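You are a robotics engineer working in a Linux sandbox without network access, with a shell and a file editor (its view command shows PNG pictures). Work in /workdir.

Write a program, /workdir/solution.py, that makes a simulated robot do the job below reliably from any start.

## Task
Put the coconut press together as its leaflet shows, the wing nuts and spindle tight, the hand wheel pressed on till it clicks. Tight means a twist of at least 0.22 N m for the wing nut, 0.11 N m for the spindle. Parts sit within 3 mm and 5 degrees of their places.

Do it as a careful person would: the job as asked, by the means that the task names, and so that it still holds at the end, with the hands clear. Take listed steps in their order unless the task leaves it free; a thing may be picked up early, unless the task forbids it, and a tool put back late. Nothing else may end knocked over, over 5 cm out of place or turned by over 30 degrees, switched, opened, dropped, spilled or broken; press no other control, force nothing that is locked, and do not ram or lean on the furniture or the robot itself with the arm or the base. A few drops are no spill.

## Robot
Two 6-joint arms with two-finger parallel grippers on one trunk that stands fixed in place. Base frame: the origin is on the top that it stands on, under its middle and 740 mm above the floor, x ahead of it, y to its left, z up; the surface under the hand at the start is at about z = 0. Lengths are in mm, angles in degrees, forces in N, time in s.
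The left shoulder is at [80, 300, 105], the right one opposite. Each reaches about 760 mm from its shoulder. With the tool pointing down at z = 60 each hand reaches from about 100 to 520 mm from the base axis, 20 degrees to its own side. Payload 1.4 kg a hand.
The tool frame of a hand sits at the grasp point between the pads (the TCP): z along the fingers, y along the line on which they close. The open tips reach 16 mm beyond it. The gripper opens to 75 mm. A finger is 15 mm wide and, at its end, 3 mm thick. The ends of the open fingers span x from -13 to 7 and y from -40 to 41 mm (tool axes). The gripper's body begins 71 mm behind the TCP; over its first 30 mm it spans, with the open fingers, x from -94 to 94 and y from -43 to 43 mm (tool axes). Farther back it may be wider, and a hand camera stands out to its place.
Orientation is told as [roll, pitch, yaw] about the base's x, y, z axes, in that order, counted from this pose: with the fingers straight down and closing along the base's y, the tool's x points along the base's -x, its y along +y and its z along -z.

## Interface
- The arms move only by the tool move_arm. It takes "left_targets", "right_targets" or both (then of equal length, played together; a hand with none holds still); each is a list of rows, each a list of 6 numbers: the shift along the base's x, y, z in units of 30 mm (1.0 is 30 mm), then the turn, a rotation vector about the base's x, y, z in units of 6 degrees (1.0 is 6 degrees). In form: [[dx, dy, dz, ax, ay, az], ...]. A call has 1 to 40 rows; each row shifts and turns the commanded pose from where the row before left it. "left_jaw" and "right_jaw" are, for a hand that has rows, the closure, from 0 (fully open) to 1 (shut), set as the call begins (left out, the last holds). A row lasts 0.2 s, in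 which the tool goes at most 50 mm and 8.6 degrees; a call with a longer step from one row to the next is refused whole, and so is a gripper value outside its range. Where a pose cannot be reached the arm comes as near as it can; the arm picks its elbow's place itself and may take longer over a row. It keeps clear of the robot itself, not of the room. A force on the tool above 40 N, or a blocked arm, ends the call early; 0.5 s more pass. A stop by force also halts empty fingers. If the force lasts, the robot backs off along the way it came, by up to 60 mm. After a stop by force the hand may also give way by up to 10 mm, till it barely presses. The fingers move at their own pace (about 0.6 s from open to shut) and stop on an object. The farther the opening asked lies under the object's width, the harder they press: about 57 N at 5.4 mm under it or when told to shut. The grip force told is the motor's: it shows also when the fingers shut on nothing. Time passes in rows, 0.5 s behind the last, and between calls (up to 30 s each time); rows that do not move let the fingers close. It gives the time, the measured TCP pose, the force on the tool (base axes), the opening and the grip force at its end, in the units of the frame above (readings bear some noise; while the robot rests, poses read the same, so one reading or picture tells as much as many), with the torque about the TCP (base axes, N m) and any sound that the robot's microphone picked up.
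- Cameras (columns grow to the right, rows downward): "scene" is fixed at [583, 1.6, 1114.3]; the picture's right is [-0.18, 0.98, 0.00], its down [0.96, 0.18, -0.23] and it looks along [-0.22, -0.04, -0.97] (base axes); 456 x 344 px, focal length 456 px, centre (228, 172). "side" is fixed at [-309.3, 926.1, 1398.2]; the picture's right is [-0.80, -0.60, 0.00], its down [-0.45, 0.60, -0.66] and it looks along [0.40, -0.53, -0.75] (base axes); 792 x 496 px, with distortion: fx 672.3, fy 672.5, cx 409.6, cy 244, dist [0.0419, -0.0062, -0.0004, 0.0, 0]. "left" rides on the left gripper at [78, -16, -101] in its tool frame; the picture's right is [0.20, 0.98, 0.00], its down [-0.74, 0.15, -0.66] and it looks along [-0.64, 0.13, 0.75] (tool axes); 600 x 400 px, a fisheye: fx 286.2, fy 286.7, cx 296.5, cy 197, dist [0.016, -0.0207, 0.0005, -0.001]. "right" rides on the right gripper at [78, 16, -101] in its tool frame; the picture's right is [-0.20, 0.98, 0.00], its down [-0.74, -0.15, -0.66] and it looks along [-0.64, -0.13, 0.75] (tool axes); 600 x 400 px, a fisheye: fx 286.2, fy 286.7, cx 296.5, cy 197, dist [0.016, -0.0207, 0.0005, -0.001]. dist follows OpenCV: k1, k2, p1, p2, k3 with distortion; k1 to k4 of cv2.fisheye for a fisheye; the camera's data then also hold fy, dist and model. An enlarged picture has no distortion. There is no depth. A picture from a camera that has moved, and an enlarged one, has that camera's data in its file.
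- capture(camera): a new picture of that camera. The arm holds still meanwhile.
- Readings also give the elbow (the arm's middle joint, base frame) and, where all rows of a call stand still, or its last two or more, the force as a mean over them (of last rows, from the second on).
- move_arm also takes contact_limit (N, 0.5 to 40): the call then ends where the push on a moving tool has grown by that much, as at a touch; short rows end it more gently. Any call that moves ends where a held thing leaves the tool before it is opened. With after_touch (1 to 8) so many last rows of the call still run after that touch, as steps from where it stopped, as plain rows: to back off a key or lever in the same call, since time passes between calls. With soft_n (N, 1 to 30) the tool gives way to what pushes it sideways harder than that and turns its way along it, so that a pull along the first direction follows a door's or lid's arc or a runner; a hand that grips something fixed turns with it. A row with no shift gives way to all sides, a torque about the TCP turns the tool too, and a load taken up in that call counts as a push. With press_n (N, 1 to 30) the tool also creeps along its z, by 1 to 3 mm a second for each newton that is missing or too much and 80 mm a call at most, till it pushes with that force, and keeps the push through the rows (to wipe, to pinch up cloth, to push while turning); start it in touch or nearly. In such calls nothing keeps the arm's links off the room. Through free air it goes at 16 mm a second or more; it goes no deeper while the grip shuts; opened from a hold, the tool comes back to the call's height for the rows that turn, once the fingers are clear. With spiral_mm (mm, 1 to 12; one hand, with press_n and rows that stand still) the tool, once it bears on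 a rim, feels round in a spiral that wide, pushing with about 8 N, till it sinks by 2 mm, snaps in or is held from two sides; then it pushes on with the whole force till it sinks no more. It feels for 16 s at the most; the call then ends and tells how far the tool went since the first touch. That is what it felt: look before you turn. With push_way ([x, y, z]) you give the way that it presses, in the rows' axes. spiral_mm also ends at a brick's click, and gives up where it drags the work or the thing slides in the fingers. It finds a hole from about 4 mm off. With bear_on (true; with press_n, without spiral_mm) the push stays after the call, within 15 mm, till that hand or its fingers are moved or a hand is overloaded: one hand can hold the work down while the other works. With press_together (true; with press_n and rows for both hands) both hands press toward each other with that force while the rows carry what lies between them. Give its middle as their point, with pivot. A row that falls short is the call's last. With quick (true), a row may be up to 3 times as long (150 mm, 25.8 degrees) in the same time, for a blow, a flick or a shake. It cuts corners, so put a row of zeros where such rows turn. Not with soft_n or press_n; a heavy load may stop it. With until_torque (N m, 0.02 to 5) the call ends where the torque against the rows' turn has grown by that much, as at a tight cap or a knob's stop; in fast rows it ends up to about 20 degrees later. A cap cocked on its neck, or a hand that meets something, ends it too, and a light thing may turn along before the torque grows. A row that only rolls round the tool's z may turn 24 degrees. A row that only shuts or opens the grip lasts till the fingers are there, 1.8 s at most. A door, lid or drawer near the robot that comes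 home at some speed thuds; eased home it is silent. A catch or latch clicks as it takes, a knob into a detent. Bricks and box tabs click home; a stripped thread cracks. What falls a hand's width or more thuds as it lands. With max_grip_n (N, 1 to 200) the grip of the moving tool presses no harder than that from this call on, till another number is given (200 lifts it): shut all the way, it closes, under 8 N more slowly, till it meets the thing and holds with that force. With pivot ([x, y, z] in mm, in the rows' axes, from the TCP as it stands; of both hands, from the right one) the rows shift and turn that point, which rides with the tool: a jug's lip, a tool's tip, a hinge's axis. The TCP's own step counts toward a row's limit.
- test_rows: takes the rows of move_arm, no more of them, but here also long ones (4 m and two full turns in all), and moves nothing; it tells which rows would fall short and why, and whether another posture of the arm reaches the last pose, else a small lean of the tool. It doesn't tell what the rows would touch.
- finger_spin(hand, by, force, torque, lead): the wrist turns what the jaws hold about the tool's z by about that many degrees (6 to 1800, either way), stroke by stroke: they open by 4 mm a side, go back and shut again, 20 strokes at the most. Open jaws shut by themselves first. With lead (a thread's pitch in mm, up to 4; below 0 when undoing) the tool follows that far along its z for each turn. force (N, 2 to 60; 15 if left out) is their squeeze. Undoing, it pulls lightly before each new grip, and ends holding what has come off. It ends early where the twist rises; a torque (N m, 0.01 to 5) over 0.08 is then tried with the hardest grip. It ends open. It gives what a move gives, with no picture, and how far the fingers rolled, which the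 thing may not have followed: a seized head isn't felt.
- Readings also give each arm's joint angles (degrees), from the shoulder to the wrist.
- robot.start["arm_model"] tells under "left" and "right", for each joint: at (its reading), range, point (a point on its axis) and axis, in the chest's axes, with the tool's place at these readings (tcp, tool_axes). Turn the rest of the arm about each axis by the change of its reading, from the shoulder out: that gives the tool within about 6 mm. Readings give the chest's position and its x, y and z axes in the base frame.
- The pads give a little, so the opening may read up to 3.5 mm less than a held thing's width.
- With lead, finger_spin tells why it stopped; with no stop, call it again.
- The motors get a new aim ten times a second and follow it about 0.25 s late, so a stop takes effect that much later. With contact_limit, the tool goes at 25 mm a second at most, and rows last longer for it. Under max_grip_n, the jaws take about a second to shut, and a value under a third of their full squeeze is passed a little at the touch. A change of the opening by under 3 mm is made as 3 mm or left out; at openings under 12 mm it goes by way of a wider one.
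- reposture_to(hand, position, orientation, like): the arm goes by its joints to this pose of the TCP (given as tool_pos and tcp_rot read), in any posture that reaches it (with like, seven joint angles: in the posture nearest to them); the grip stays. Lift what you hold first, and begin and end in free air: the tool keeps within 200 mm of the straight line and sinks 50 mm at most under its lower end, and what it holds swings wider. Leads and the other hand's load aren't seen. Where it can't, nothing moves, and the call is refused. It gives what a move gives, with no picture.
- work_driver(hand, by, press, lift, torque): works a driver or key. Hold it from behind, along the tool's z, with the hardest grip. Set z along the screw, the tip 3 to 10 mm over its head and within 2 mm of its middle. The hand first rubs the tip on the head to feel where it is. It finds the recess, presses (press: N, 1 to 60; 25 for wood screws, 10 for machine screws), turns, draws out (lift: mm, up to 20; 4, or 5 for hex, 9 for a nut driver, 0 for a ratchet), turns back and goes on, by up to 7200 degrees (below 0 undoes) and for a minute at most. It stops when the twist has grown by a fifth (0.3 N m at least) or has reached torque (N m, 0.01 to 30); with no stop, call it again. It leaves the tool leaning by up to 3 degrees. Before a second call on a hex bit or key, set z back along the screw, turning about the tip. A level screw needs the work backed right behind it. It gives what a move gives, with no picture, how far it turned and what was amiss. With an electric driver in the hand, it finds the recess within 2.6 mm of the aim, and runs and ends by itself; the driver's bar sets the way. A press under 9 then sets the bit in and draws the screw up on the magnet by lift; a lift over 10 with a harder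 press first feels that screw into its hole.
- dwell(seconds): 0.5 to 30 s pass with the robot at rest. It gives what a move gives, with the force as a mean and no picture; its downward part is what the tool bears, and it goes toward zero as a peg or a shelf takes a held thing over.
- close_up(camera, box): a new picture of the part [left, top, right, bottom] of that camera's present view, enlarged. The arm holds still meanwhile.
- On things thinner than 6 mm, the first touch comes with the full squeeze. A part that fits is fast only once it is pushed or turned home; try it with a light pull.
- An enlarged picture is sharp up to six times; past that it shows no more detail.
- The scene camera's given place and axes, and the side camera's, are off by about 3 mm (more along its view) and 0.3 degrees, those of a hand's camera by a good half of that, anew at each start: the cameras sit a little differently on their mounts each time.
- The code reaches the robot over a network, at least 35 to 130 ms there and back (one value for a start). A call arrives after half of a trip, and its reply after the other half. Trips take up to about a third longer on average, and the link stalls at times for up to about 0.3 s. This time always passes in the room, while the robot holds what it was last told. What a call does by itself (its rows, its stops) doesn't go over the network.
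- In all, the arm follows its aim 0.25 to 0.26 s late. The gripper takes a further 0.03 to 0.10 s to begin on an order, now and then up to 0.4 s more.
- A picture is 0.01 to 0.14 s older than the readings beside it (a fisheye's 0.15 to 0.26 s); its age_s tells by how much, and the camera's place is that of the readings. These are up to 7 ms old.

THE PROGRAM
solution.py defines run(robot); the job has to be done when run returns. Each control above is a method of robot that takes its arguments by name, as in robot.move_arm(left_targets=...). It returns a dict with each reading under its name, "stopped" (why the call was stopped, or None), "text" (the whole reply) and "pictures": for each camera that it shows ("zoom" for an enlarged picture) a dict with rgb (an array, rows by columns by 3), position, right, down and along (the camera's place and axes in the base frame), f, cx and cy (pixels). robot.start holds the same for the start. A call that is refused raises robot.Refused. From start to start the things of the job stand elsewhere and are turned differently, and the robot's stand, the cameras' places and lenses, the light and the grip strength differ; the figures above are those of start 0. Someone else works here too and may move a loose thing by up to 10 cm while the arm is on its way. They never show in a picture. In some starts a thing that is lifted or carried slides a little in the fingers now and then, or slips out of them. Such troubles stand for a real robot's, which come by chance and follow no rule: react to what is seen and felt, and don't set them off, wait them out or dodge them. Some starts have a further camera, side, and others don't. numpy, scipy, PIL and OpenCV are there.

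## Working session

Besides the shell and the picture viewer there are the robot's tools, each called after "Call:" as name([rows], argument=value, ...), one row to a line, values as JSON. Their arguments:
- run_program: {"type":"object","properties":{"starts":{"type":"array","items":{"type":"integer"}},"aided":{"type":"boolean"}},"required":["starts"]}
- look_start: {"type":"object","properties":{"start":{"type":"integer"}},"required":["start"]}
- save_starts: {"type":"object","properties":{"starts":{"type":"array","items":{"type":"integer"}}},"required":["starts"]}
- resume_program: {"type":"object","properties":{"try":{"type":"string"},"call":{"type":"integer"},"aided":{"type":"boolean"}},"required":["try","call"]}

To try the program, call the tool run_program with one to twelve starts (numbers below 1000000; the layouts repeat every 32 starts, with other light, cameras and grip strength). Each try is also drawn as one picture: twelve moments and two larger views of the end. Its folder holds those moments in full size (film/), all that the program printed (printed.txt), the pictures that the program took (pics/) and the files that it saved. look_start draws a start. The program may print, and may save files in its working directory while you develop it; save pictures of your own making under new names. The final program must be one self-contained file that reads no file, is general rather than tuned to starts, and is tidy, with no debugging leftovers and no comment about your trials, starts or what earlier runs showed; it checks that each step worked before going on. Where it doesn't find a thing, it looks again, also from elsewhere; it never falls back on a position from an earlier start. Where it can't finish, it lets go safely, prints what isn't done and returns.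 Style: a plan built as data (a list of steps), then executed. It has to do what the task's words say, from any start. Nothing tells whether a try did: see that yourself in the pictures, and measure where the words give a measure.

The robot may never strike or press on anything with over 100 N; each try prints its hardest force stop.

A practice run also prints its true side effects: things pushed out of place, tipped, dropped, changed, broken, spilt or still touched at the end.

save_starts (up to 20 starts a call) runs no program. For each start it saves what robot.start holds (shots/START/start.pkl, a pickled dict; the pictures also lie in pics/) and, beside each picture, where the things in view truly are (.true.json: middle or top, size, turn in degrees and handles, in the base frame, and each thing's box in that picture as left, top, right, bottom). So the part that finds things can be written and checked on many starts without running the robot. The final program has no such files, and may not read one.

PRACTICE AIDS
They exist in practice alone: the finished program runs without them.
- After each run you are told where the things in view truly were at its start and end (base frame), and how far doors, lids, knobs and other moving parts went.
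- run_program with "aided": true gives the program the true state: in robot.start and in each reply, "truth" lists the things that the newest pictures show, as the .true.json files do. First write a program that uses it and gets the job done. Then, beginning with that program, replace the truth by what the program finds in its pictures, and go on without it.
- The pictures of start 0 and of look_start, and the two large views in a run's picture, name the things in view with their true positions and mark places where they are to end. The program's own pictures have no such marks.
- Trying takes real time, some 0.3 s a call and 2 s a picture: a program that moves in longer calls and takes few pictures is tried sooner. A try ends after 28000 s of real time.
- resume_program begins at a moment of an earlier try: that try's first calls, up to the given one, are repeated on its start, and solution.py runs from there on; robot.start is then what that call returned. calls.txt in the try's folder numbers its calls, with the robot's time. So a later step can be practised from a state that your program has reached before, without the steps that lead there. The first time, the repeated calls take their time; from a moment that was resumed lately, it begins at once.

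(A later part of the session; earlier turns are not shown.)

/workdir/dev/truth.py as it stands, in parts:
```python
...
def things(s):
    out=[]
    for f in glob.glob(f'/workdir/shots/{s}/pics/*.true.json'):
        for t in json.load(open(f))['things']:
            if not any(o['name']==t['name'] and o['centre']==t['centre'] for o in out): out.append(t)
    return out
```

```bash
cd /workdir; cat src/00_head.py src/10_geometry.py src/20_parts.py
```

```text
import itertools

import cv2
import numpy as np
from scipy import ndimage
from scipy.spatial import ConvexHull

# ---------------------------------------------------------------- geometry (mm, degrees)

X, Y, Z = np.eye(3)


def unit(v):
    return v / (np.linalg.norm(v, axis=-1, keepdims=True) + 1e-12)


def rot(vector):
    """Rotation matrix of a rotation vector in degrees."""
    return cv2.Rodrigues(np.radians(np.asarray(vector, float)))[0]


def rotvec(R):
    v = np.array([R[2, 1] - R[1, 2], R[0, 2] - R[2, 0], R[1, 0] - R[0, 1]]) / 2
    sine = np.linalg.norm(v)
    return v / (sine + 1e-15) * np.degrees(np.arctan2(sine, (np.trace(R[:3, :3]) - 1) / 2))


def spin(axis, angle):
    """Rotation matrices about axis 0, 1 or 2, for an array of angles."""
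    angle = np.radians(angle)
    i, j = (axis + 1) % 3, (axis + 2) % 3
    R = np.zeros(np.shape(angle) + (3, 3))
    R[..., axis, axis] = 1
    R[..., i, i] = R[..., j, j] = np.cos(angle)
    R[..., j, i] = np.sin(angle)
    R[..., i, j] = -R[..., j, i]
    return R


def frame(p=(0, 0, 0), R=np.eye(3)):
    T = np.zeros(np.broadcast_shapes(np.shape(p)[:-1], R.shape[:-2]) + (4, 4))
    T[..., :3, :3], T[..., :3, 3], T[..., 3, 3] = R, p, 1
    return T


def flat(x, y, yaw=0.0, z=0.0):
    """An upright frame."""
    return frame((x, y, z), rot(Z * yaw))


def inv(T):
    return np.linalg.inv(T)


def apply(T, points):
    return np.asarray(points) @ T[:3, :3].T + T[:3, 3]


def nudge(T, d):
    """T shifted by d[:3] and turned about its own origin by d[3:], both in the outer axes."""
    return frame(T[:3, 3] + d[:3], rot(d[3:]) @ T[:3, :3])


def shifted(T, d):
    return frame(T[..., :3, 3] + d, T[..., :3, :3])


def between(A, B):
    """The nudge that takes A to B."""
    return np.r_[B[:3, 3] - A[:3, 3], rotvec(B[:3, :3] @ A[:3, :3].T)]


def yaw_of(T):
    return np.degrees(np.arctan2(T[1, 0], T[0, 0]))


def lean_of(T):
    return np.degrees(np.arccos(np.clip(T[2, 2], -1, 1)))


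def wrap(angle, period=360.0):
    return (angle + period / 2) % period - period / 2


def circle(radius, z=0.0, count=24, centre=(0, 0)):
    a = np.arange(count) * 2 * np.pi / count
    return np.c_[centre[0] + radius * np.cos(a), centre[1] + radius * np.sin(a), np.full(count, z)]


def box(x, y, z):
    return np.array([(a, b, c) for a in x for b in y for c in z], float)


class Shape:
    """A rigid thing: turned profiles, convex blocks, and the sharp edges that show in pictures.

    A profile is (x, y, [(r, z, sharp), ...]), listed outward, upward and then inward;
    lines are open chains of points.
    """
    STEP = 1.0

    def __init__(self, lathes=(), blocks=(), lines=()):
        self.lathes, self.blocks, self.lines = lathes, [np.array(b, float) for b in blocks], lines
        self.planes = [np.unique(ConvexHull(b).equations.round(5), axis=0) for b in self.blocks]
        self.cones = np.array([(x, y, *a[:2], *b[:2]) for x, y, profile in lathes
                               for a, b in zip(profile, profile[1:])], float).reshape(-1, 6)
        chains = [np.array(line, float) for line in lines]
        for x, y, profile in lathes:
            for r, z, sharp in profile:
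                if sharp:
                    ring = circle(r, z, max(12, int(2 * np.pi * r / self.STEP)), (x, y))
                    chains.append(np.vstack([ring, ring[:1]]))
        pieces = [(*self._along(a, b), k) for k, chain in enumerate(chains) for a, b in zip(chain, chain[1:])]
        self.points = np.vstack([p for p, _, _ in pieces] or [np.zeros((0, 3))])
        self.ways = np.vstack([w for _, w, _ in pieces] or [np.zeros((0, 3))])
        self.edge = np.concatenate([np.full(len(p), k) for p, _, k in pieces] or [np.zeros(0, int)])
        self.chains = len(chains)
        corners = np.vstack(self.blocks + [circle(r, z, 12, (x, y)) for x, y, profile in lathes
                                           for r, z, _ in profile])
        self.corners = corners[ConvexHull(corners).vertices]
        self.centre = (corners.min(0) + corners.max(0)) / 2
        self.radius = np.linalg.norm(corners - self.centre, axis=1).max()

    def _along(self, a, b):
        count = max(1, round(np.linalg.norm(b - a) / self.STEP))
        t = (np.arange(count)[:, None] + 0.5) / count
        return a + t * (b - a), np.tile(unit(b - a), (count, 1))

    def outline(self, eye):
        """Points, directions and edge numbers of the edges and silhouettes for this eye point."""
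        points, ways, edge = [self.points], [self.ways], [self.edge]
        for k, (x, y, r0, z0, r1, z1) in enumerate(self.cones):
            if z1 - z0 < 1.5:
                continue
            c = (r0 + (r1 - r0) / (z1 - z0) * (eye[2] - z0)) / (np.hypot(eye[0] - x, eye[1] - y) + 1e-9)
            if abs(c) < 0.98:
                for side in (0, 1):
                    a = np.arctan2(eye[1] - y, eye[0] - x) + (2 * side - 1) * np.arccos(c)
                    p, w = self._along(np.array([x + r0 * np.cos(a), y + r0 * np.sin(a), z0]),
                                       np.array([x + r1 * np.cos(a), y + r1 * np.sin(a), z1]))
                    points.append(p)
                    ways.append(w)
                    edge.append(np.full(len(p), self.chains + 2 * k + side))
        return np.vstack(points), np.vstack(ways), np.concatenate(edge)

    def hides(self, points, eye, start=1.2):
        """Which points does this solid hide from the eye?"""
        way = eye - points
        length = np.linalg.norm(way, axis=1)
        way = way / length[:, None]
        hidden = np.zeros(len(points), bool)
        near = np.linalg.norm(np.cross(self.centre - points, way), axis=1) < self.radius + 1
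        if not near.any():
            return hidden
        p, w, length = points[near], way[near], length[near, None]
        hit = np.zeros(len(p), bool)
        with np.errstate(all="ignore"):
            for planes in self.planes:
                height, rate = p @ planes[:, :3].T + planes[:, 3] + 0.15, w @ planes[:, :3].T
                t = -height / rate
                enter = np.where(rate < 0, t, start).max(1).clip(start)
                hit |= enter < np.where(rate >= 0, t, length).min(1)
            if len(self.cones):
                x, y, r0, z0, r1, z1 = self.cones.T
                z1 = np.where(z1 == z0, z0 + 0.02, z1)
                slope = (r1 - r0) / (z1 - z0)
                px, py = p[:, :1] - x, p[:, 1:2] - y
                r, dr = r0 - 0.15 * np.sign(z1 - z0) + slope * (p[:, 2:] - z0), slope * w[:, 2:]
                a = w[:, :1] ** 2 + w[:, 1:2] ** 2 - dr ** 2
                b = px * w[:, :1] + py * w[:, 1:2] - r * dr
                root = np.sqrt(b * b - a * (px ** 2 + py ** 2 - r ** 2))
                for t in ((-b - root) / a, (-b + root) / a):
                    share = (p[:, 2:] + t * w[:, 2:] - z0) / (z1 - z0)
                    hit |= ((t > start) & (t < length) & (share >= 0) & (share <= 1)).any(1)
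        hidden[near] = hit
        return hidden
# ---------------------------------------------------------------- the parts' shapes

def loop(points):
    return list(points) + [points[0]]


def rectangle(x, y, z):
    return loop([(x[0], y[0], z), (x[1], y[0], z), (x[1], y[1], z), (x[0], y[1], z)])


def turned(*profile):
    return Shape([(0, 0, profile)])


DECK, SHOULDER, STUD_TOP, POST_X = 52.0, 156.0, 182.0, 90.0
RING_Y, PLATE = -104.5, 4.0
CORNERS = list(itertools.product((-1, 1), repeat=2))


def make_stand():
    """Origin on the table midway between the posts; the beaker's ring lies along -y."""
    posts = [(s * POST_X, 0, [(9, DECK, 1), (9, SHOULDER, 1), (4.9, SHOULDER, 0), (4.9, STUD_TOP - 1, 0),
                              (3.9, STUD_TOP, 1), (0, STUD_TOP, 0)]) for s in (-1, 1)]
    pegs = [(50 * a, 50 * b, [(3.6, DECK, 1), (3.6, DECK + 7, 0), (1.2, DECK + 13, 0), (0, DECK + 13, 0)])
            for a, b in CORNERS]
    ring = [(0, RING_Y, [(27, PLATE, 1), (27, 9.5, 0), (24.2, 9.5, 1), (24.2, PLATE, 1)])]
    wood, plate = ((-111.3, 111.3), (-75.2, 75.2)), ((-114.3, 114.3), (-137.3, 78.8))
    lines = [rectangle(*wood, DECK - 0.4), rectangle(*wood, PLATE + 0.5), rectangle(*plate, PLATE - 0.6)]
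    lines += [[(111 * a, 75 * b, PLATE), (111 * a, 75 * b, DECK)] for a, b in CORNERS]
    return Shape(posts + pegs + ring, [box(*wood, (PLATE, DECK - 0.4)), box(*plate, (0, PLATE - 0.6))], lines)


def make_pan():
    """The spout points along -y."""
    dish = [(0, 0, 0), (66, 0, 1), (66, 19, 1), (63, 19, 1), (63, 2.7, 1), (4, 2.7, 1), (4, 7.5, 0),
            (2, 10.5, 0), (0, 10.5, 0)]
    studs = [(x, y, [(2.9, 2.7, 1), (2.9, 7.5, 0), (1, 12.5, 0)]) for x, y, _ in circle(52.2, 0, 6)]
    lines = [[(10.5 * s, -66, z), (10.5 * s, -97.8, z)] for s in (-1, 1) for z in (0, 11.6)]
    lines.append([(-10.5, -97.8, 11.6), (-10.5, -97.8, 0), (10.5, -97.8, 0), (10.5, -97.8, 11.6)])
    return Shape([(0, 0, dish)] + studs, [box((-10.5, 10.5), (-97.8, -65), (0, 11.6))], lines)


def make_crossbar():
    size = ((-106, 106), (-16, 16))
    boss = (0, 0, [(14.2, 11.6, 1), (14.2, 21.6, 1), (8.2, 21.6, 1), (7.2, 20.6, 0), (7.2, 12, 0)])
    holes = [(s * POST_X, 0, [(5.6, 11.6, 1), (5.6, 11.2, 0)]) for s in (-1, 1)]
    lines = [rectangle(*size, z) for z in (0, 11.6)]
    lines += [[(106 * a, 16 * b, 0), (106 * a, 16 * b, 11.6)] for a, b in CORNERS]
    return Shape([boss] + holes, [box(*size, (0, 11.6))], lines)


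def make_nut():
    """The wings lie along x."""
    wing = ((10.4, 3.8), (19.9, 8.2), (22.1, 20.9), (20.6, 23.7), (14.1, 23.7), (10.4, 15.9))
    faces = [[(s * x, y, z) for x, z in wing] for s in (-1, 1) for y in (-2, 2)]
    hub = [(5.3, 0, 0), (10.4, 0, 1), (10.4, 15.9, 1), (5.3, 15.9, 1), (5.3, 0, 0)]
    return Shape([(0, 0, hub)], [faces[0] + faces[1], faces[2] + faces[3]], faces)


def make_wheel():
    """Six lobes, one of them along x."""
    a = np.arange(49) * np.pi / 24
    r = 25 + 1.8 * np.cos(6 * a)
    rims = [np.c_[r * np.cos(a), r * np.sin(a), np.full(49, z)] for z in (14, 24.3)]
    core = np.vstack([circle(r, z, 6) for r, z in ((26, 14), (26, 24.3))])
    return Shape([(0, 0, [(0, 0, 0), (11.4, 0, 1), (11.4, 14, 0)])], [core], rims)


SHAPES = {
    "stand": make_stand(),
    "pan": make_pan(),
    "crossbar": make_crossbar(),
    "nut": make_nut(),
    "wheel": make_wheel(),
    "beaker": turned((0, 0, 0), (22.6, 0, 1), (25.6, 36, 0), (26.2, 36, 1), (26.2, 38.3, 1), (24, 38.3, 1),
                     (24, 36, 1), (21, 2, 0), (0, 2, 0)),
    "sieve": turned((0, 0, 0), (43, 0, 1), (43, 3.6, 1), (8, 3.6, 1), (8, 18, 1), (5, 21, 1), (0, 21, 0)),
    "bag": turned((0, 0, 0), (35.6, 0, 1), (40.3, 5, 0), (41.3, 22, 0), (40.3, 40, 1), (32.5, 47.4, 0),
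                  (10.7, 51.5, 1), (10.7, 53, 0), (12.6, 65, 1), (0, 65, 0)),
    "cylinder": turned((45, 0, 0), (48, 1.4, 1), (47, 3, 0), (47, 85, 0), (48, 86.4, 1), (45, 87.1, 1), (45, 0, 1)),
    "piston": turned((0, 0, 0), (43.3, 0, 1), (43.5, 26, 1), (12, 26, 1), (12, 43.5, 0), (10.3, 46, 1), (0, 46, 0)),
    "block": turned((0, 0, 0), (32, 0, 1), (32, 28, 1), (8.2, 28, 1), (7.4, 27, 0), (7.4, 2, 0)),
    "spindle": turned((0, 0, 0), (5, 0, 1), (6.6, 2, 0), (6.6, 50, 0), (13.7, 50, 1), (13.7, 64, 1), (4.8, 64, 0),
                      (4.8, 74, 0), (3.8, 75, 1), (0, 75, 0)),
}
```

```bash
cd /workdir; cat src/30_view.py src/40_belief.py src/50_arm.py; cat dev/mk.sh dev/harness.py dev/t_servo.py
```

```text
# ---------------------------------------------------------------- pictures

class View:
    """One picture with its lens; pose is the camera's frame (right, down, along) as told."""

    def __init__(self, picture, camera):
        self.camera, self.rgb = camera, picture["rgb"]
        self.f = np.array([picture["f"], picture.get("fy", picture["f"])])
        self.centre = np.array([picture["cx"], picture["cy"]]) - 0.5
        self.dist, self.fisheye = picture.get("dist"), picture.get("model") == "fisheye"
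        u, _, v = np.linalg.svd(np.c_[picture["right"], picture["down"], picture["along"]])
        self.pose = frame(picture["position"], u @ v)
        self.size = np.array(self.rgb.shape[1::-1])
        rgb = self.rgb.astype(np.float32)
        level = np.log(rgb * (110 / max(np.percentile(rgb, 75), 20)) + 22)
        grey = level.mean(2)
        self.tone = np.dstack([grey, 1.2 * (level[..., 0] - level[..., 2]), 1.6 * (level[..., 1] - grey)])
        self.tone = cv2.GaussianBlur(self.tone, (0, 0), 0.7)
        self._strength = {}

    def project(self, points):
        """Pixels of points that are given in the camera's frame."""
        xy, z, k = points[..., :2], points[..., 2:], self.dist
        if self.fisheye:
            r = np.linalg.norm(xy, axis=-1, keepdims=True) + 1e-9
            t = np.arctan2(r, z).clip(0, 1.45)
            uv = xy / r * t * (1 + t * t * (k[0] + t * t * (k[1] + t * t * (k[2] + t * t * k[3]))))
        else:
            uv = xy / np.maximum(z, 1e-3)
            if k is not None:
                r2 = (uv ** 2).sum(-1, keepdims=True).clip(0, 2)
                uv = (uv * (1 + r2 * (k[0] + r2 * (k[1] + r2 * k[4])) + 2 * (uv @ [k[3], k[2]])[..., None])
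                      + r2 * np.array([k[3], k[2]]))
        return uv * self.f + self.centre

    def shows(self, points, margin=3):
        uv = self.project(points)
        inside = ((uv > margin) & (uv < self.size - 1 - margin)).all(-1) & (points[..., 2] > 10)
        if self.fisheye:
            inside &= unit(points)[..., 2] > 0.5
        return inside

    def slopes(self, points):
        """How the pixels move with the points (n x 2 x 3)."""
        uv = self.project(points)
        return np.stack([(self.project(points + 0.01 * e) - uv) / 0.01 for e in (X, Y, Z)], -1)

    def sample(self, image, uv):
        shape = uv.shape[:-1]
        uv = uv.reshape(-1, 2).astype(np.float32)
        uv = np.vstack([uv, np.zeros((-len(uv) % 512, 2), np.float32)]).reshape(-1, 512, 2)
        out = cv2.remap(image, uv, None, cv2.INTER_LINEAR, borderMode=cv2.BORDER_REPLICATE)
        return out.reshape(-1, *image.shape[2:])[:np.prod(shape)].reshape(*shape, *image.shape[2:])

    def find_edges(self, uv, normals, reach):
        """For each pixel, how far along its normal the likeliest edge lies, and how clear that is."""
        s = np.arange(-np.ceil(1.6 * reach + 2), np.ceil(1.6 * reach + 2) + 0.1, 0.5)
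        along = normals[:, ::-1] * [1, -1]
        line = uv[:, None] + s[:, None] * normals[:, None]
        tone = sum(self.sample(self.tone, line + t * along[:, None]) for t in (-1.4, 0, 1.4)) / 3
        step = np.linalg.norm(tone[:, 2:] - tone[:, :-2], axis=2)
        s, mid = s[2:-2], step[:, 1:-1]
        peak = (mid >= step[:, :-2]) & (mid > step[:, 2:])
        merit = np.where(peak, mid / (mid + 0.12) * np.exp(-0.5 * (s / reach) ** 2), 0)
        k, rows = merit.argmax(1), np.arange(len(uv))
        a, b, c = step[rows, k], step[rows, k + 1], step[rows, k + 2]
        offset = s[k] + 0.25 * ((a - c) / np.minimum(a - 2 * b + c, -1e-6)).clip(-1, 1)
        return offset, np.where(peak[rows, k], ((b - 0.015) / 0.04).clip(0, 1), 0)

    def strength(self, blur):
        """Edge strength for eight directions of the normal, spread over about blur pixels."""
        if 0 not in self._strength:
            gx, gy = (cv2.Sobel(self.tone, cv2.CV_32F, *d) / 8 for d in ((1, 0), (0, 1)))
            xx, xy, yy = (cv2.GaussianBlur((a * b).sum(2), (0, 0), 0.8) for a, b in ((gx, gx), (gx, gy), (gy, gy)))
            size = np.sqrt(xx + yy + 1e-12)
            clear = ((size - 0.015) / (size + 0.05)).clip(0)
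            self._strength[0] = [clear * (((xx - yy) * np.float32(np.cos(a)) + 2 * xy * np.float32(np.sin(a)))
                                          / size ** 2).clip(0) ** 2 for a in np.arange(8) * np.pi / 4]
        if blur not in self._strength:
            kernel = cv2.getStructuringElement(cv2.MORPH_ELLIPSE, (2 * (blur // 2) + 1,) * 2)
            maps = [cv2.GaussianBlur(cv2.dilate(m, kernel), (0, 0), 0.5 * blur) for m in self._strength[0]]
            self._strength[blur] = np.array([m - 0.8 * cv2.blur(m, (8 * blur + 9,) * 2) for m in maps])
        return self._strength[blur]

    def score(self, uv, normals, blur):
        """Edge strength under pixels (... x n x 2) with the given normals (n x 2 or like uv)."""
        way = np.round(np.arctan2(normals[..., 1], normals[..., 0]) * 8 / np.pi).astype(int) % 8
        at = np.round(uv).astype(int)
        inside = ((at >= 0) & (at < self.size)).all(-1)
        return self.strength(blur)[way, at[..., 1] * inside, at[..., 0] * inside] * inside

    def edges_of(self, shape, pose, others=(), spacing=4.0):
        """The visible edge points of a shape at pose (camera frame): local points, normals, edge numbers."""
        eye = inv(pose)[:3, 3]
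        points, ways, edge = shape.outline(eye)
        seen = apply(pose, points)
        step = self.project(seen + 0.1 * ways @ pose[:3, :3].T) - self.project(seen)
        run = np.cumsum(np.linalg.norm(step, axis=1).clip(0, 1) * 10 * shape.STEP / spacing)
        keep = np.flatnonzero((np.diff(np.floor(run), prepend=0) > 0) & self.shows(seen))
        keep = keep[~shape.hides(points[keep], eye)]
        for other, where in others:
            back = inv(where)
            keep = keep[~other.hides(apply(back, seen[keep]), back[:3, 3])]
        return points[keep], unit(step[keep])[:, ::-1] * [1, -1], edge[keep]
# ---------------------------------------------------------------- what is known, and how well

class Belief:
    """A Kalman filter over named blocks of small corrections."""

    def __init__(self):
        self.x, self.P, self.at = np.zeros(0), np.zeros((0, 0)), {}

    def __getitem__(self, key):
        return self.x[self.at[key]]

    def restart(self, key, sigma, J=None):
        """Set a block to zero, uncertain by sigma (or by a covariance) on top of what J takes from the others."""
        sigma = np.asarray(sigma, float)
        if key not in self.at:
            self.at[key] = slice(len(self.x), len(self.x) + len(sigma))
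            self.x, self.P = np.pad(self.x, (0, len(sigma))), np.pad(self.P, (0, len(sigma)))
        at = self.at[key]
        J = np.zeros((len(sigma), len(self.x))) if J is None else np.pad(J, ((0, 0), (0, len(self.x) - J.shape[1])))
        cross = J @ self.P
        own = cross @ J.T + (np.diag(sigma ** 2) if sigma.ndim == 1 else sigma)
        self.x[at], self.P[at], self.P[:, at] = 0, cross, cross.T
        self.P[at, at] = own

    def loosen(self, key, sigma, keep=1.0):
        at = self.at[key]
        self.x[at] *= keep
        self.P[at] *= keep
        self.P[:, at] *= keep
        self.P[at, at] += np.diag(np.square(sigma))

    def slope(self, pose, keys):
        """The value of the function pose, and how it changes with the blocks named."""
        T, J = pose(), np.zeros((6, len(self.x)))
        for key in set(keys):
            for i in range(len(self.x))[self.at[key]]:
                self.x[i] += 1e-3
                J[:, i] = between(T, pose()) / 1e-3
                self.x[i] -= 1e-3
        return T, J

    def learn(self, pose, keys, found, H, pull, floor):
        """Take in a fit: pose() was found at found, with information H and the remaining pull."""
        soften = np.linalg.inv(np.eye(6) + H @ floor)
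        H, pull, before = soften @ H, soften @ pull, self.x.copy()
        for _ in range(3):
            T, J = self.slope(pose, keys)
            gain = self.P @ J.T @ np.linalg.inv(np.eye(6) + H @ J @ self.P @ J.T)
            self.x = before + gain @ (H @ (between(T, found) + J @ (self.x - before)) + pull)
        self.P = self.P - gain @ H @ J @ self.P
        self.P = (self.P + self.P.T) / 2
# ---------------------------------------------------------------- the arms

LINKS, BEND, TCP = np.array([264.0, 252.25, 73.98]), 13.755, np.array([44.0, 0.0, 166.33])
LOW, HIGH = np.array([-145, -88, 25, -88, -88, -118.0]), np.array([145, 118, 175, 88, 88, 118.0])
FRICTION = np.array([0.36, 1.55, 0.82, 1.3, 1.1, 1.0])
OPENING = 75.0
REST = np.array([0, -45, 135, -25, 0, 0.0])


def chain(q, base, links=LINKS):
    """Tool frames, wrist frames and the places of shoulder, elbow and wrist hinge, for joint angles q.

    The joints are: turn of the arm, shoulder, elbow, wrist pitch, wrist side, roll.
    """
    swing = spin(2, q[..., 0])
    pitch = [q[..., 1], q[..., 1] + q[..., 2] - BEND, q[..., 1] + q[..., 2] + q[..., 3]]
    points = [base + 20 * swing[..., 0]]
    for angle, length in zip(pitch, links):
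        R = swing @ spin(1, angle)
        points.append(points[-1] + length * R[..., 2])
    tool = R @ spin(0, q[..., 4]) @ spin(2, q[..., 5])
    return frame(points[3] + tool @ TCP, tool), frame(points[3], R), points[:3]


def joints_for(T, base):
    """Joint angles for tool frames; NaN where they are out of reach."""
    W = T[..., :3, 3] - T[..., :3, :3] @ TCP - base
    swing = np.degrees(np.arctan2(W[..., 1], W[..., 0]))
    M = spin(2, -swing) @ T[..., :3, :3]
    pitch = (np.arctan2(M[..., 0, 2], M[..., 2, 2]) + np.pi / 2) % (2 * np.pi) - np.pi / 2
    r = np.hypot(W[..., 0], W[..., 1]) - 20 - LINKS[2] * np.sin(pitch)
    z = W[..., 2] - LINKS[2] * np.cos(pitch)
    with np.errstate(invalid="ignore"):
        bend = np.arccos((r * r + z * z - LINKS[0] ** 2 - LINKS[1] ** 2) / (2 * LINKS[0] * LINKS[1]))
    lean = np.arctan2(r, z) - np.arctan2(LINKS[1] * np.sin(bend), LINKS[0] + LINKS[1] * np.cos(bend))
    lean, bend, pitch = np.degrees([lean, bend, pitch])
    return np.stack([swing, lean, bend + BEND, pitch - lean - bend - BEND,
                     np.degrees(np.arcsin(-M[..., 1, 2].clip(-1, 1))),
                     np.degrees(np.arctan2(M[..., 1, 0], M[..., 1, 1]))], -1)


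class Arm:
    """One arm: where its tool truly is, and moves that allow for the friction in its soft joints."""
    ERRORS = np.r_[1, 1.5, 1.5, 2.5, 2.5, 2.5,                 # zero points of the joints
                   0.02, 0.08, 0.08, 0.4, 0.4, 0.2,            # sag per N m
                   0.06, 0.03, 0.03, 0.05, 0.06, 0.06,         # backlash
                   4, 3, 2, 0.3, 0.5, 0.01,                    # place of the base
                   1.2, 1.2, 0.8]                              # link lengths
    BACKLASH = np.array([0.13, 0.02, 0.01, 0.05, 0.14, 0.1])
    WANDER = np.array([0.6, 0.6, 0.6, 0.13, 0.13, 0.13])

    def __init__(self, robot, name, belief):
        self.robot, self.name, self.belief = robot, name, belief
        axes = robot.start["arm_model"][name]["point"]
        self.base = np.array(robot.start["chest position"]) + [axes[0][0], axes[0][1], axes[1][2]]
        self.keys = [name + " joints", name + " wander"]
        belief.restart(self.keys[0], self.ERRORS)
        belief.restart(self.keys[1], self.WANDER)
        self.load, self.slack, self.q = 0.0, np.zeros(6), None
        self.read(robot.start)
        self.aim = self.q.copy()
        self.lead = np.array([-FRICTION, FRICTION])
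        self.mounts = []

    def read(self, reply):
        roll, pitch, yaw = reply[self.name + "_tcp_rot"]
        R = spin(2, yaw) @ spin(1, pitch) @ spin(0, roll) @ np.diag([-1.0, 1, -1])
        self.told = frame(reply[self.name + "_tool_pos"], R)
        self.gap, self.grip = reply[self.name + "_finger_gap"], reply[self.name + "_grip_force"]
        self.reply = reply
        self.passed(joints_for(self.told, self.base))

    def passed(self, q):
        if self.q is not None:
            self.slack = (self.slack + (q - self.q) / 0.2).clip(-1, 1)
            way = np.abs(q - self.q) @ [6, 6, 5, 4, 3, 1.5]
            keep = np.exp(-way / 200)
            self.belief.loosen(self.keys[1], self.WANDER * np.sqrt(1 - keep ** 2), keep)
        self.q = q

    def levers(self, q):
        """Tool frame, and its motion per radian of each joint (6 x 6; mm and radians)."""
        T, wrist, (shoulder, elbow, hinge) = chain(q, self.base)
        axes = np.array([Z, wrist[:3, 1], wrist[:3, 1], wrist[:3, 1], wrist[:3, 0], T[:3, 2]])
        pivots = np.array([self.base, shoulder, elbow, hinge, wrist[:3, 3], wrist[:3, 3]])
        return T, np.vstack([np.cross(axes, T[:3, 3] - pivots).T, axes.T])

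    def weight_torques(self, q):
        T, J = self.levers(q)
        down = np.array([0, 0, -0.00981])
        torques = J.T @ np.r_[down * (1 + self.load), np.cross(T[:3, :3] @ [-35, 0, -110], down)]
        upper, fore = np.sin(np.radians([q[1], q[1] + q[2] - BEND]))
        return torques + [0, 1.67 * fore + 4.5 * upper, 1.67 * fore, 0, 0, 0]

    def tool(self, q=None, slack=None):
        """Where the tool truly is when the motors read q."""
        q, slack = self.q if q is None else q, self.slack if slack is None else slack
        e = self.belief[self.keys[0]]
        bent = q + e[:6] + e[6:12] * self.weight_torques(q) - (self.BACKLASH + e[12:18]) * slack
        T = chain(bent, np.zeros(3), LINKS + e[24:])[0]
        return nudge(frame(self.base + e[18:21], rot(e[21:24])) @ T, self.belief[self.keys[1]])

    def readings_for(self, T, slack=None):
        """The motor readings at which the tool truly is at T."""
        q = joints_for(T, self.base)
        for _ in range(4):
            if np.isnan(q).any():
                break
            q = joints_for(nudge(chain(q, self.base)[0], between(self.tool(q, slack), T)), self.base)
        return q

    def send(self, aims, **options):
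        """Play the motors' aims, one for each row."""
        rows = []
        for aim in aims:
            aim = aim.clip(LOW + 0.3, HIGH - 0.3)
            for count in itertools.count(1):
                poses = chain(np.linspace(self.aim, aim, count + 1), self.base)[0]
                steps = np.array([between(a, b) for a, b in zip(poses, poses[1:])])
                if (np.linalg.norm(steps.reshape(-1, 2, 3), axis=2) < [48, 8.4]).all():
                    break
            rows += (steps / [30, 30, 30, 6, 6, 6]).tolist()
            self.aim = aim
        options = {key.replace("jaw", self.name + "_jaw"): value for key, value in options.items()}
        for start in range(0, len(rows), 40):
            reply = self.robot.move_arm(**{self.name + "_targets": rows[start:start + 40]}, **options)
            self.read(reply)
            if reply["stopped"]:
                self.aim = self.q.copy()
                return False
        return True

    def aims_along(self, path, pace):
        """Aims that lead the joints through path, at pace (mm a row) and easing off at the end."""
        path = np.vstack([self.q, path])
        length = np.abs(np.diff(path, axis=0) * [7, 7, 6, 5, 5, 5]).max(1)
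        run = np.r_[0, np.cumsum(length)]
        left, marks = 0.0, []
        while left < run[-1] - 0.2:
            marks.append(run[-1] - left)
            left += min(pace, 1.5 + 0.9 * left, 4 + 0.7 * (run[-1] - left))
        marks = np.array(marks[::-1] or [run[-1]])
        points = np.array([np.interp(marks, run, path[:, j]) for j in range(6)]).T
        aims, last, offset = [], self.q, (self.aim - self.q).clip(*self.lead)
        for point in points:
            change = point - last
            moving = np.abs(change) > 0.03
            offset = np.where(moving, np.where(change > 0, self.lead[1], self.lead[0]), offset)
            last = np.where(moving, point, last)
            aims.append(point + offset)
        return aims, points

    def follow(self, path, pace=36, wait=0, still=2, free=True, **options):
        """Move through the readings in path; in free air, learn from it how far the aims must lead."""
        aims, points = self.aims_along(np.atleast_2d(path), pace)
        before = self.q
        turned_at = np.array([self._last_turn(np.r_[before[j], points[:, j]]) for j in range(6)])
        self.passed(turned_at)
        done = self.send([self.aim] * wait + aims + aims[-1:] * still, **options)
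        if done and free:
            change, lead = self.q - turned_at, self.aim - self.q
            for j in np.flatnonzero(np.abs(change) > 0.25):
                side = int(change[j] > 0)
                step = lead[j] - self.lead[side, j]
                self.lead[side, j] += 0.7 * step
                self.lead[1 - side, j] += 0.2 * step
        return done

    @staticmethod
    def _last_turn(values):
        """The value at which a joint's course last turned round."""
        change = np.diff(values)
        moves = np.flatnonzero(np.abs(change) > 0.03)
        against = moves[np.sign(change[moves]) != np.sign(change[moves[-1:]])]
        return values[against[-1] + 1] if len(against) else values[0]
#!/bin/bash
# mk.sh test.py [extra line]: build a development solution.py
cd /workdir; (for f in src/*.py; do cat $f; echo; echo; done; cat dev/harness.py; cat $1; echo "$2") > solution.py; python3 -c "import ast;ast.parse(open('/workdir/solution.py').read())"

# ---- development harness
import pickle, time
class Log:
    def __init__(s, robot):
        s.r = robot; s.start = robot.start; s.Refused = robot.Refused; s.log = [('start', {}, robot.start)]; s.spent = {}
    def __getattr__(s, n):
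        def f(**k):
            t = time.time(); r = getattr(s.r, n)(**k); s.log.append((n, k, r)); a = s.spent.setdefault(n, [0, 0]); a[0] += 1; a[1] += time.time() - t; return r
        return f
    def save(s, name='log.pkl'):
        pickle.dump(s.log, open(name, 'wb')); print({k: (v[0], round(v[1])) for k, v in s.spent.items()})
def mosaic(robot, cam):
    pic = robot.start['pictures'][cam]; h, w = pic['rgb'].shape[:2]; out = []
    for j in range(3):
        for i in range(3):
            b = [int(max(0, w*i/3-3)), int(max(0, h*j/3-2)), int(min(w, w*(i+1)/3+3)), int(min(h, h*(j+1)/3+2))]
            robot.close_up(camera=cam, box=b)
def run(robot):
    rb = Log(robot); B = Belief(); A = {h: Arm(rb, h, B) for h in ('left', 'right')}; rng = np.random.default_rng(0); rec = []
    try:
        for h, a in A.items():
            up = a.q + [0, -25, 0, -15, 0, 0]
            a.follow([up, REST + [45 if h == 'left' else 0, 0, 0, 0, 0, 0]])
        mosaic(rb, 'scene')
        if SERVO:
          for h, a in A.items():
            for k in range(8):
                q = np.array([0, 15, 60, 62, 0, 0]) + rng.uniform(-1, 1, 6)*[10, 20, 8, 12, 20, 50]
                for j in range(4):
                    if j == 3: q = q + rng.normal(0, .3, 6)
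                    a.follow(q); e = between(chain(q, a.base)[0], a.told); rec.append((h, k, j, a.q - q, e, a.lead.copy(), a.aim - a.q))
            a.follow(REST)
    finally:
        rb.save(); pickle.dump(rec, open('rec.pkl', 'wb'))
```

View /workdir/start0/pics/000_scene.png

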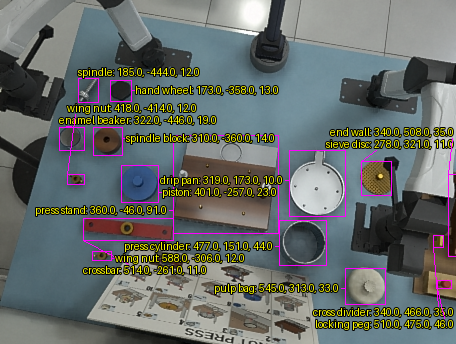

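View /workdir/start0/pics/000_side.png

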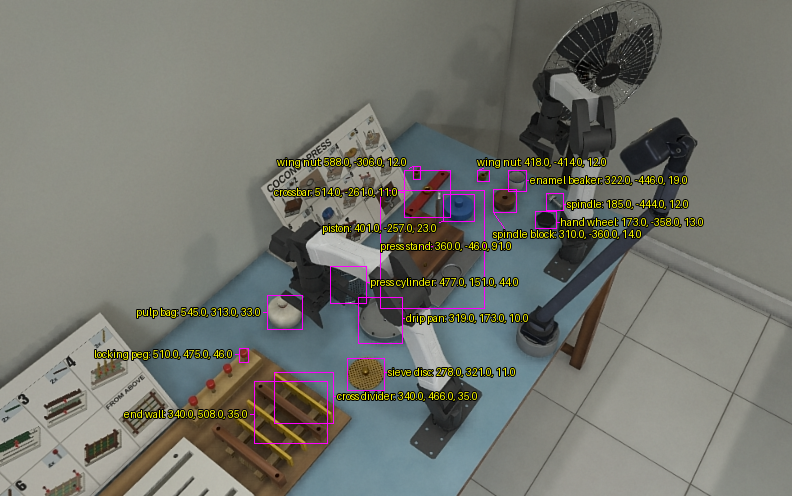

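```bash
cd /workdir; cat dev/campose.py dev/errfit.py dev/truth.py dev/mont.py dev/fingers.py; ls runs/012_start0 runs/012_start0/pics | head -40; python3 -c "
import sys; sys.path.insert(0,'dev')
from truth import things
for s in (0,1): 
    print(things(s))
"
```

```text
import sys,pickle; sys.path.insert(0,'/workdir/dev')
for f in ('src/00_head.py','src/10_geometry.py','src/20_parts.py','src/30_view.py'): exec(open('/workdir/'+f).read())
import base0,truth
from mont import mont
np.set_printoptions(precision=2,suppress=True,linewidth=200)
NM={'press stand':'stand','drip pan':'pan','sieve disc':'sieve','pulp bag':'bag','press cylinder':'cylinder','piston':'piston','enamel beaker':'beaker','spindle block':'block','wing nut':'nut','crossbar':'crossbar'}
def truepose(t):
    T=flat(*t['centre'][:2],t['yaw'])
    return T@frame((0,{'press stand':29.25,'drip pan':16}.get(t['name'],0),0))
def gather(v,C,B,grip):
    W=[];N=[];I=[]; Ci=inv(C); placed=[(s,Ci@T) for s,T in B]
    for i,(s,T) in enumerate(placed):
        p,n,e=v.edges_of(s,T,placed[:i]+placed[i+1:],3); u=v.project(apply(T,p)).round().astype(int); k=~grip[u[:,1],u[:,0]]
        W.append(apply(B[i][1],p[k])); N.append(n[k]); I.append(np.full(k.sum(),i))
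    return np.vstack(W),np.vstack(N),np.concatenate(I)
def jac(v,C,W):
    P=apply(inv(C),W); G=v.slopes(P)@C[:3,:3].T
    return v.project(P),-np.concatenate([G,np.radians(np.cross((W-C[:3,3])[:,None],G))],2)
def solve(v,B,grip):
    C=v.pose; rng=np.random.default_rng(0); sd=np.array([5,5,5,3,3,3.])
    for blur,k,cnt in ((7,1,6000),(4,.3,3000),(2,.12,2000)):
        W,N,I=gather(v,C,B,grip); W,N=W[::2],N[::2]; u,J=jac(v,C,W); d=rng.normal(size=(cnt,6))*sd*k; d[0]=0
        s=v.score(u+np.einsum('nij,kj->kni',J,d),N,blur).mean(1); C=nudge(C,d[np.argsort(-s)[:3]].mean(0))
    for reach in (3,2,2,1.5,1.5):
        W,N,I=gather(v,C,B,grip); u,J=jac(v,C,W); o,w=v.find_edges(u,N,reach); w=w/(1+(o/reach*1.5)**2)**2; A=np.einsum('ni,nij->nj',N,J)
        H=A.T@(A*w[:,None]); C=nudge(C,np.linalg.solve(H+np.eye(6)*.01,A.T@(w*o)))
    return C,H,w.mean(),v.project(apply(inv(C),W))
if __name__=='__main__':
    B=[(SHAPES[NM[t['name']]],truepose(t)) for t in truth.things(0) if t['name'] in NM]
    L=pickle.load(open('/workdir/runs/009_start0/log.pkl','rb')); out=[]; ims=[]
    grip={h:ndimage.binary_dilation(np.percentile([r['pictures'][h]['rgb'].max(2) for n,k,r in L if n=='capture' and k['camera']==h],80,axis=0)<70,iterations=4) for h in('left','right')}
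    prevq={}
    for n,k,r in L:
        if n=='move_arm': last=r
        if n=='capture':
            h=k['camera']; v=View(r['pictures'][h],h); C,H,q,uv=solve(v,B,grip[h]); T=frame(*base0.pose(last,h))
            out.append((h,T,v.pose,C,H,q)); im=v.rgb.copy(); uv=uv.round().astype(int).clip(0,[599,399]); im[uv[:,1],uv[:,0]]=(255,0,255); ims.append(im)
            if len(out)%3==0: print(h,'%.2f'%q,base0.ik(h,T[:3,3],T[:3,:3]).round(),between(T,C@inv(v.pose)@T))
    print(np.round([o[5] for o in out],2))
    pickle.dump(out,open('/workdir/dev/cams0.pkl','wb')); mont([ims[i] for i in (0,25)],2,'/tmp/m2.png')
import sys,pickle; sys.path.insert(0,'/workdir/dev')
for f in ('src/00_head.py','src/10_geometry.py'): exec(open('/workdir/'+f).read())
import base0
np.set_printoptions(precision=2,suppress=True,linewidth=200)
D=pickle.load(open('/workdir/dev/cams0.pkl','rb'))
def grav(h,q):
    p,R,J=base0.fk(h,q,True); g=np.array([0,0,-9.81e-3]); c=p+R@[-35,0,-110]
    tau=J.T@np.r_[g*1.0,np.cross(c-p,g*1.0)]
    s=lambda a:np.sin(np.radians(a)); fo=s(q[1]+q[2]-13.755); up=s(q[1])
    tau[2]+=9.81e-3*(1.0*170*fo); tau[1]+=9.81e-3*(1.0*(170*fo+264*up)+1.5*132*up)
    return tau
for h in('left','right'):
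    S=[d for d in D if d[0]==h]; rowsA=[]; Y=[]; prev=None
    for _,T,C0,C,H,qq in S:
        q=base0.ik(h,T[:3,3],T[:3,:3]); J=base0.fk(h,q,True)[2]; r=C0[:3,3]-T[:3,3]
        Jc=np.vstack([np.radians(J[:3]+np.cross(J[3:].T,r).T),J[3:]]); tau=grav(h,q); dirn=np.sign(q-prev) if prev is not None else 0*q; prev=q
        M=np.zeros((6,6)); M[:3,:3]=M[3:,3:]=C0[:3,:3]
        Bs=np.eye(6); Bs[:3,3:]=np.radians(np.cross(np.eye(3),C0[:3,3]-base0.BASE[h]).T)
        u=lambda a:np.r_[base0.Rz(q[0])@base0.Ry(a)[:,2],0,0,0]
        rowsA.append(dict(off=(Jc,3),mount=(M*[2,2,2,.2,.2,.2],1),sag=(Jc*tau,.5),back=(Jc*np.tanh(tau/.03),.5),dirn=(Jc*dirn,.5),base=(Bs*[2,2,2,.3,.3,.3],1),link=(np.c_[u(q[1]),u(q[1]+q[2]-13.7),u(q[1:4].sum())],2),gain=(Jc*q/100,1)))
        Y.append(between(C0,C))
    for keys in (['off','mount'],['off','mount','sag'],['off','mount','back'],['off','mount','dirn'],['off','mount','base'],['off','mount','sag','base'],['off','mount','sag','back','dirn'],['off','mount','sag','back','dirn','base'],['off','mount','sag','back','dirn','base','link','gain']):
        A=[np.hstack([r[k][0] for k in keys]) for r in rowsA]; sg=np.concatenate([np.full(rowsA[0][k][0].shape[1],rowsA[0][k][1]) for k in keys])
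        Wt=[np.linalg.inv(np.linalg.inv(s[4]*.1)+np.diag([.2,.2,.2,.05,.05,.05])**2) for s in S]
        x=np.linalg.solve(sum(a.T@w@a for a,w in zip(A,Wt))+np.diag(1/sg**2),sum(a.T@w@y for a,w,y in zip(A,Wt,Y)))
        res=np.array([y-a@x for a,y in zip(A,Y)]); print(h,'+'.join(keys),res.std(0),'chi %.1f'%np.mean([r@w@r for r,w in zip(res,Wt)]))
        if len(keys)==6:
            i=0
            for k in keys: n=rowsA[0][k][0].shape[1]; print('    ',k,x[i:i+n]); i+=n
print(grav(h,q))
import json,glob
def things(s):
    out=[]
    for f in glob.glob(f'/workdir/shots/{s}/pics/*.true.json'):
        for t in json.load(open(f))['things']:
            if not any(o['name']==t['name'] and o['centre']==t['centre'] for o in out): out.append(t)
    return out
import sys,glob
from PIL import Image
def mont(fs,cols,out='/tmp/m.png',scale=1):
    ims=[Image.open(f) if isinstance(f,str) else Image.fromarray(f) for f in fs]
    w=int(max(i.width for i in ims)*scale); h=int(max(i.height for i in ims)*scale)
    W=Image.new('RGB',(w*cols,h*((len(ims)+cols-1)//cols)))
    for i,im in enumerate(ims): W.paste(im.resize((int(im.width*scale),int(im.height*scale)),Image.LANCZOS),(w*(i%cols),h*(i//cols)))
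    W.save(out)
if __name__=='__main__': mont(sys.argv[3:],int(sys.argv[1]),scale=float(sys.argv[2]))
import sys; sys.path.insert(0,'/workdir/dev')
from measure import *
import base0
def fing(y0=40.3,y1=42.6,y2=48.3,y3=55,x0=6,x1=6.3,x2=6.6,x3=7,b0=-9.5,b1=-21,b2=-37,b3=-55,zt=16):
    L=[]
    for s in(-1,1):
        L+=[[(x0,s*y0,zt-1),(x1,s*y1,-2),(x2,s*y2,-24),(x3,s*y3,-44)],[(b0,s*37.5,zt-1),(b1,s*37.5,-2),(b2,s*37.5,-22),(b3,s*37.5,-40)]]
    return Shape([],[box((-500,-499),(0,1),(0,1))],L)
D=[]
for s in range(32):
    d=pickle.load(open(f'shots/{s}/start.pkl','rb'))
    for h in('left','right'):
        v=View(d['pictures'][h],h); sg=-1 if h=='left' else 1
        Mn=frame((78,16*sg,-101),np.array([[-.2029*sg,.9792,0],[-.7386,-.153*sg,-.6565],[-.6428,-.1332*sg,.7544]]).T); D.append([v,inv(Mn),inv(Mn)])
names=list(inspect.signature(fing).parameters); x0=np.array([p.default for p in inspect.signature(fing).parameters.values()],float); x=x0.copy(); m=len(x)
from scipy.spatial import cKDTree
for it,reach in enumerate((5,4,3,2,2,1.5,1.5)):
    sh=fing(*x); shs=[fing(*(x+.05*e)) for e in np.eye(m)]; H=np.zeros((m+6*len(D),)*2); b=np.zeros(len(H)); H[:m,:m]=np.eye(m)*.3; b[:m]=.3*(x0-x); Q=[]
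    for j,(v,T,T0) in enumerate(D):
        p,e,o,w,G,J=resid(v,sh,T,reach); Dd=np.zeros((len(p),m)); Q.append(w.mean())
        for i in range(m):
            k=cKDTree(shs[i].points).query(p)[1]; d=shs[i].points[k]-p; W=shs[i].ways[k]; d-=(d*W).sum(1,keepdims=True)*W; Dd[:,i]=((d@T[:3,:3].T)*G).sum(1)/.05
        idx=np.r_[:m,m+6*j:m+6*j+6]; A=np.c_[Dd,J]; H[np.ix_(idx,idx)]+=A.T@(A*w[:,None]); b[idx]+=A.T@(w*o)
        Pr=np.diag(1/np.array([1.3,1.3,1.3,.2,.2,.2])**2); H[np.ix_(idx[m:],idx[m:])]+=Pr; b[idx[m:]]+=Pr@between(T,T0)
    d=np.linalg.solve(H,b); x+=d[:m]
    for j in range(len(D)): D[j][1]=nudge(D[j][1],d[m+6*j:m+6*j+6])
print(dict(zip(names,x.round(1).tolist())),np.round(np.percentile(Q,[0,10,50,90]),2)); E=np.array([between(T0,T) for v,T,T0 in D]); print(E[::2].mean(0),E[1::2].mean(0),E.std(0))
mont([draw(D[j][0],fing(*x),D[j][1],size=700) for j in(2,9)],2)
L=pickle.load(open('runs/009_start0/log.pkl','rb'))
for h in('left','right'):
    Ms=[inv(frame(*base0.pose(r,h)))@View(r['pictures'][h],h).pose for n,k,r in L if n=='capture' and k['camera']==h and h+'_tool_pos' in r]
    print(len(Ms),[sorted(r.keys()) for n,k,r in L if n=='capture'][0])
    Ms=[]
    for n,k,r in L:
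        if n=='move_arm': last=r
        if n=='capture' and k['camera']==h: Ms.append(inv(frame(*base0.pose(last,h)))@View(r['pictures'][h],h).pose)
    print(np.mean([m[:3,3] for m in Ms],0),np.std([between(Ms[0],m) for m in Ms],0))
runs/012_start0:
calls.txt
film
film.png
log.pkl
pics
printed.txt
rec.pkl
solution.py

runs/012_start0/pics:
000_left.json
000_left.png
000_right.json
000_right.png
000_scene.json
000_scene.png
000_side.json
000_side.png
005_zoom.json
005_zoom.png
006_zoom.json
006_zoom.png
007_zoom.json
007_zoom.png
008_zoom.json
008_zoom.png
009_zoom.json
009_zoom.png
010_zoom.json
010_zoom.png
011_zoom.json
011_zoom.png
012_zoom.json
012_zoom.png
013_zoom.json
013_zoom.png
[{'name': 'press stand', 'centre': [360.0, -46.0, 91.0], 'size': [230.0, 217.0, 182.0], 'yaw': -88.0, 'tilt': 0, 'foot_top_z': [0.0, 182.0], 'box': [380, 190, 484, 308]}, {'name': 'drip pan', 'centre': [319.0, 173.0, 10.0], 'size': [132.0, 164.0, 20.0], 'yaw': -87.0, 'tilt': 0, 'foot_top_z': [0.0, 20.0], 'box': [358, 297, 402, 343]}, {'name': 'sieve disc', 'centre': [278.0, 321.0, 11.0], 'size': [86.0, 86.0, 21.0], 'yaw': 144.0, 'tilt': 0, 'foot_top_z': [0.0, 21.0], 'box': [347, 358, 384, 390]}, {'name': 'pulp bag', 'centre': [545.0, 313.0, 33.0], 'size': [82.0, 82.0, 65.0], 'yaw': -112.0, 'tilt': 0, 'foot_top_z': [0.0, 65.0], 'box': [267, 295, 302, 329]}, {'name': 'press cylinder', 'centre': [477.0, 151.0, 44.0], 'size': [96.0, 96.0, 88.0], 'yaw': -4.0, 'tilt': 0, 'foot_top_z': [0.0, 88.0], 'box': [330, 266, 366, 303]}, {'name': 'piston', 'centre': [401.0, -257.0, 23.0], 'size': [87.0, 87.0, 46.0], 'yaw': -3.0, 'tilt': 0, 'foot_top_z': [0.0, 46.0], 'box': [443, 194, 474, 221]}, {'name': 'crossbar', 'centre': [514.0, -261.0, 11.0], 'size': [212.0, 32.0, 22.0], 'yaw': -85.0, 'tilt': 0,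 'foot_top_z': [0.0, 22.0], 'box': [404, 170, 450, 217]}, {'name': 'enamel beaker', 'centre': [322.0, -446.0, 19.0], 'size': [52.0, 52.0, 39.0], 'yaw': 90.0, 'tilt': 0, 'foot_top_z': [0.0, 39.0], 'box': [508, 170, 526, 191]}, {'name': 'wing nut', 'centre': [418.0, -414.0, 12.0], 'size': [44.0, 21.0, 24.0], 'yaw': -105.0, 'tilt': 0, 'foot_top_z': [0.0, 24.0], 'box': [477, 170, 489, 181]}, {'name': 'wing nut', 'centre': [588.0, -306.0, 12.0], 'size': [44.0, 21.0, 24.0], 'yaw': -75.0, 'tilt': 0, 'foot_top_z': [0.0, 24.0], 'box': [413, 166, 420, 179]}, {'name': 'spindle', 'centre': [185.0, -444.0, 12.0], 'size': [28.0, 28.0, 75.0], 'yaw': -134.0, 'tilt': 82, 'foot_top_z': [-11.0, 34.0], 'box': [546, 193, 563, 210]}, {'name': 'hand wheel', 'centre': [173.0, -358.0, 13.0], 'size': [53.0, 53.0, 26.0], 'yaw': -73.0, 'tilt': 0, 'foot_top_z': [0.0, 26.0], 'box': [535, 211, 556, 228]}, {'name': 'spindle block', 'centre': [310.0, -360.0, 14.0], 'size': [64.0, 64.0, 28.0], 'yaw': 90.0, 'tilt': 0, 'foot_top_z': [0.0, 28.0], 'box': [493, 189, 516, 212]}, {'name': 'cross divider', 'centre': [340.0, 466.0, 35.0], 'size': [170.0, 6.0, 36.0], 'yaw': 0.0, 'tilt': 0, 'foot_top_z': [17.0, 53.0], 'box': [274, 372, 333, 423]}, {'name': 'locking peg', 'centre': [510.0, 475.0, 46.0], 'size': [18.0, 18.0, 64.0], 'yaw': 90.0, 'tilt': 0, 'foot_top_z': [14.0, 78.0], 'box': [239, 348, 248, 362]}, {'name': 'end wall', 'centre': [340.0, 508.0, 35.0], 'size': [198.0, 18.0, 36.0], 'yaw': 0.0, 'tilt': 0, 'foot_top_z': [17.0, 53.0], 'box': [254, 381, 327, 443]}]
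[{'name': 'press stand', 'centre': [359.0, -235.0, 91.0], 'size': [230.0, 217.0, 182.0], 'yaw': 1.0, 'tilt': 0, 'foot_top_z': [0.0, 182.0], 'box': [369, 221, 450, 292]}, {'name': 'drip pan', 'centre': [176.0, 46.0, 10.0], 'size': [132.0, 164.0, 20.0], 'yaw': -80.0, 'tilt': 0, 'foot_top_z': [0.0, 20.0], 'box': [387, 308, 436, 340]}, {'name': 'sieve disc', 'centre': [378.0, 128.0, 11.0], 'size': [86.0, 86.0, 21.0], 'yaw': 137.0, 'tilt': 0, 'foot_top_z': [0.0, 21.0], 'box': [331, 312, 358, 329]}, {'name': 'pulp bag', 'centre': [531.0, 163.0, 33.0], 'size': [82.0, 82.0, 65.0], 'yaw': -134.0, 'tilt': 0, 'foot_top_z': [0.0, 65.0], 'box': [294, 300, 312, 318]}, {'name': 'press cylinder', 'centre': [353.0, -39.0, 44.0], 'size': [96.0, 96.0, 88.0], 'yaw': -82.0, 'tilt': 0, 'foot_top_z': [0.0, 88.0], 'box': [374, 268, 393, 305]}, {'name': 'piston', 'centre': [368.0, -446.0, 23.0], 'size': [87.0, 87.0, 46.0], 'yaw': 14.0, 'tilt': 0, 'foot_top_z': [0.0, 46.0], 'box': [424, 230, 446, 247]}, {'name': 'crossbar', 'centre': [575.0, -543.0, 11.0], 'size': [212.0, 32.0, 22.0], 'yaw': -58.0, 'tilt': 0, 'foot_top_z': [0.0, 22.0], 'box': [399, 202, 407, 230]}, {'name': 'enamel beaker', 'centre': [64.0, -440.0, 19.0], 'size': [52.0, 52.0, 39.0], 'yaw': -15.0, 'tilt': 0, 'foot_top_z': [0.0, 39.0], 'box': [504, 253, 515, 268]}, {'name': 'wing nut', 'centre': [141.0, -329.0, 12.0], 'size': [44.0, 21.0, 24.0], 'yaw': -13.0, 'tilt': 0, 'foot_top_z': [0.0, 24.0], 'box': [469, 266, 479, 276]}, {'name': 'wing nut', 'centre': [294.0, -581.0, 12.0], 'size': [44.0, 21.0, 24.0], 'yaw': 90.0, 'tilt': 0, 'foot_top_z': [0.0, 24.0], 'box': [466, 224, 472, 232]}, {'name': 'spindle', 'centre': [426.0, -588.0, 12.0], 'size': [28.0, 28.0, 75.0], 'yaw': -89.0, 'tilt': 82, 'foot_top_z': [-11.0, 34.0], 'box': [434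, 215, 446, 224]}, {'name': 'hand wheel', 'centre': [177.0, -591.0, 13.0], 'size': [53.0, 53.0, 26.0], 'yaw': 21.0, 'tilt': 0, 'foot_top_z': [0.0, 26.0]}, {'name': 'locking peg', 'centre': [460.0, 325.0, 46.0], 'size': [18.0, 18.0, 64.0], 'yaw': 90.0, 'tilt': 0, 'foot_top_z': [14.0, 78.0], 'box': [280, 325, 286, 337]}, {'name': 'locking peg', 'centre': [460.0, 375.0, 46.0], 'size': [18.0, 18.0, 64.0], 'yaw': 90.0, 'tilt': 0, 'foot_top_z': [14.0, 78.0], 'box': [269, 334, 276, 346]}, {'name': 'cross divider', 'centre': [290.0, 316.0, 35.0], 'size': [170.0, 6.0, 36.0], 'yaw': 0.0, 'tilt': 0, 'foot_top_z': [17.0, 53.0], 'box': [307, 340, 354, 371]}, {'name': 'end wall', 'centre': [290.0, 358.0, 35.0], 'size': [198.0, 18.0, 36.0], 'yaw': 0.0, 'tilt': 0, 'foot_top_z': [17.0, 53.0], 'box': [293, 345, 351, 382]}]
```

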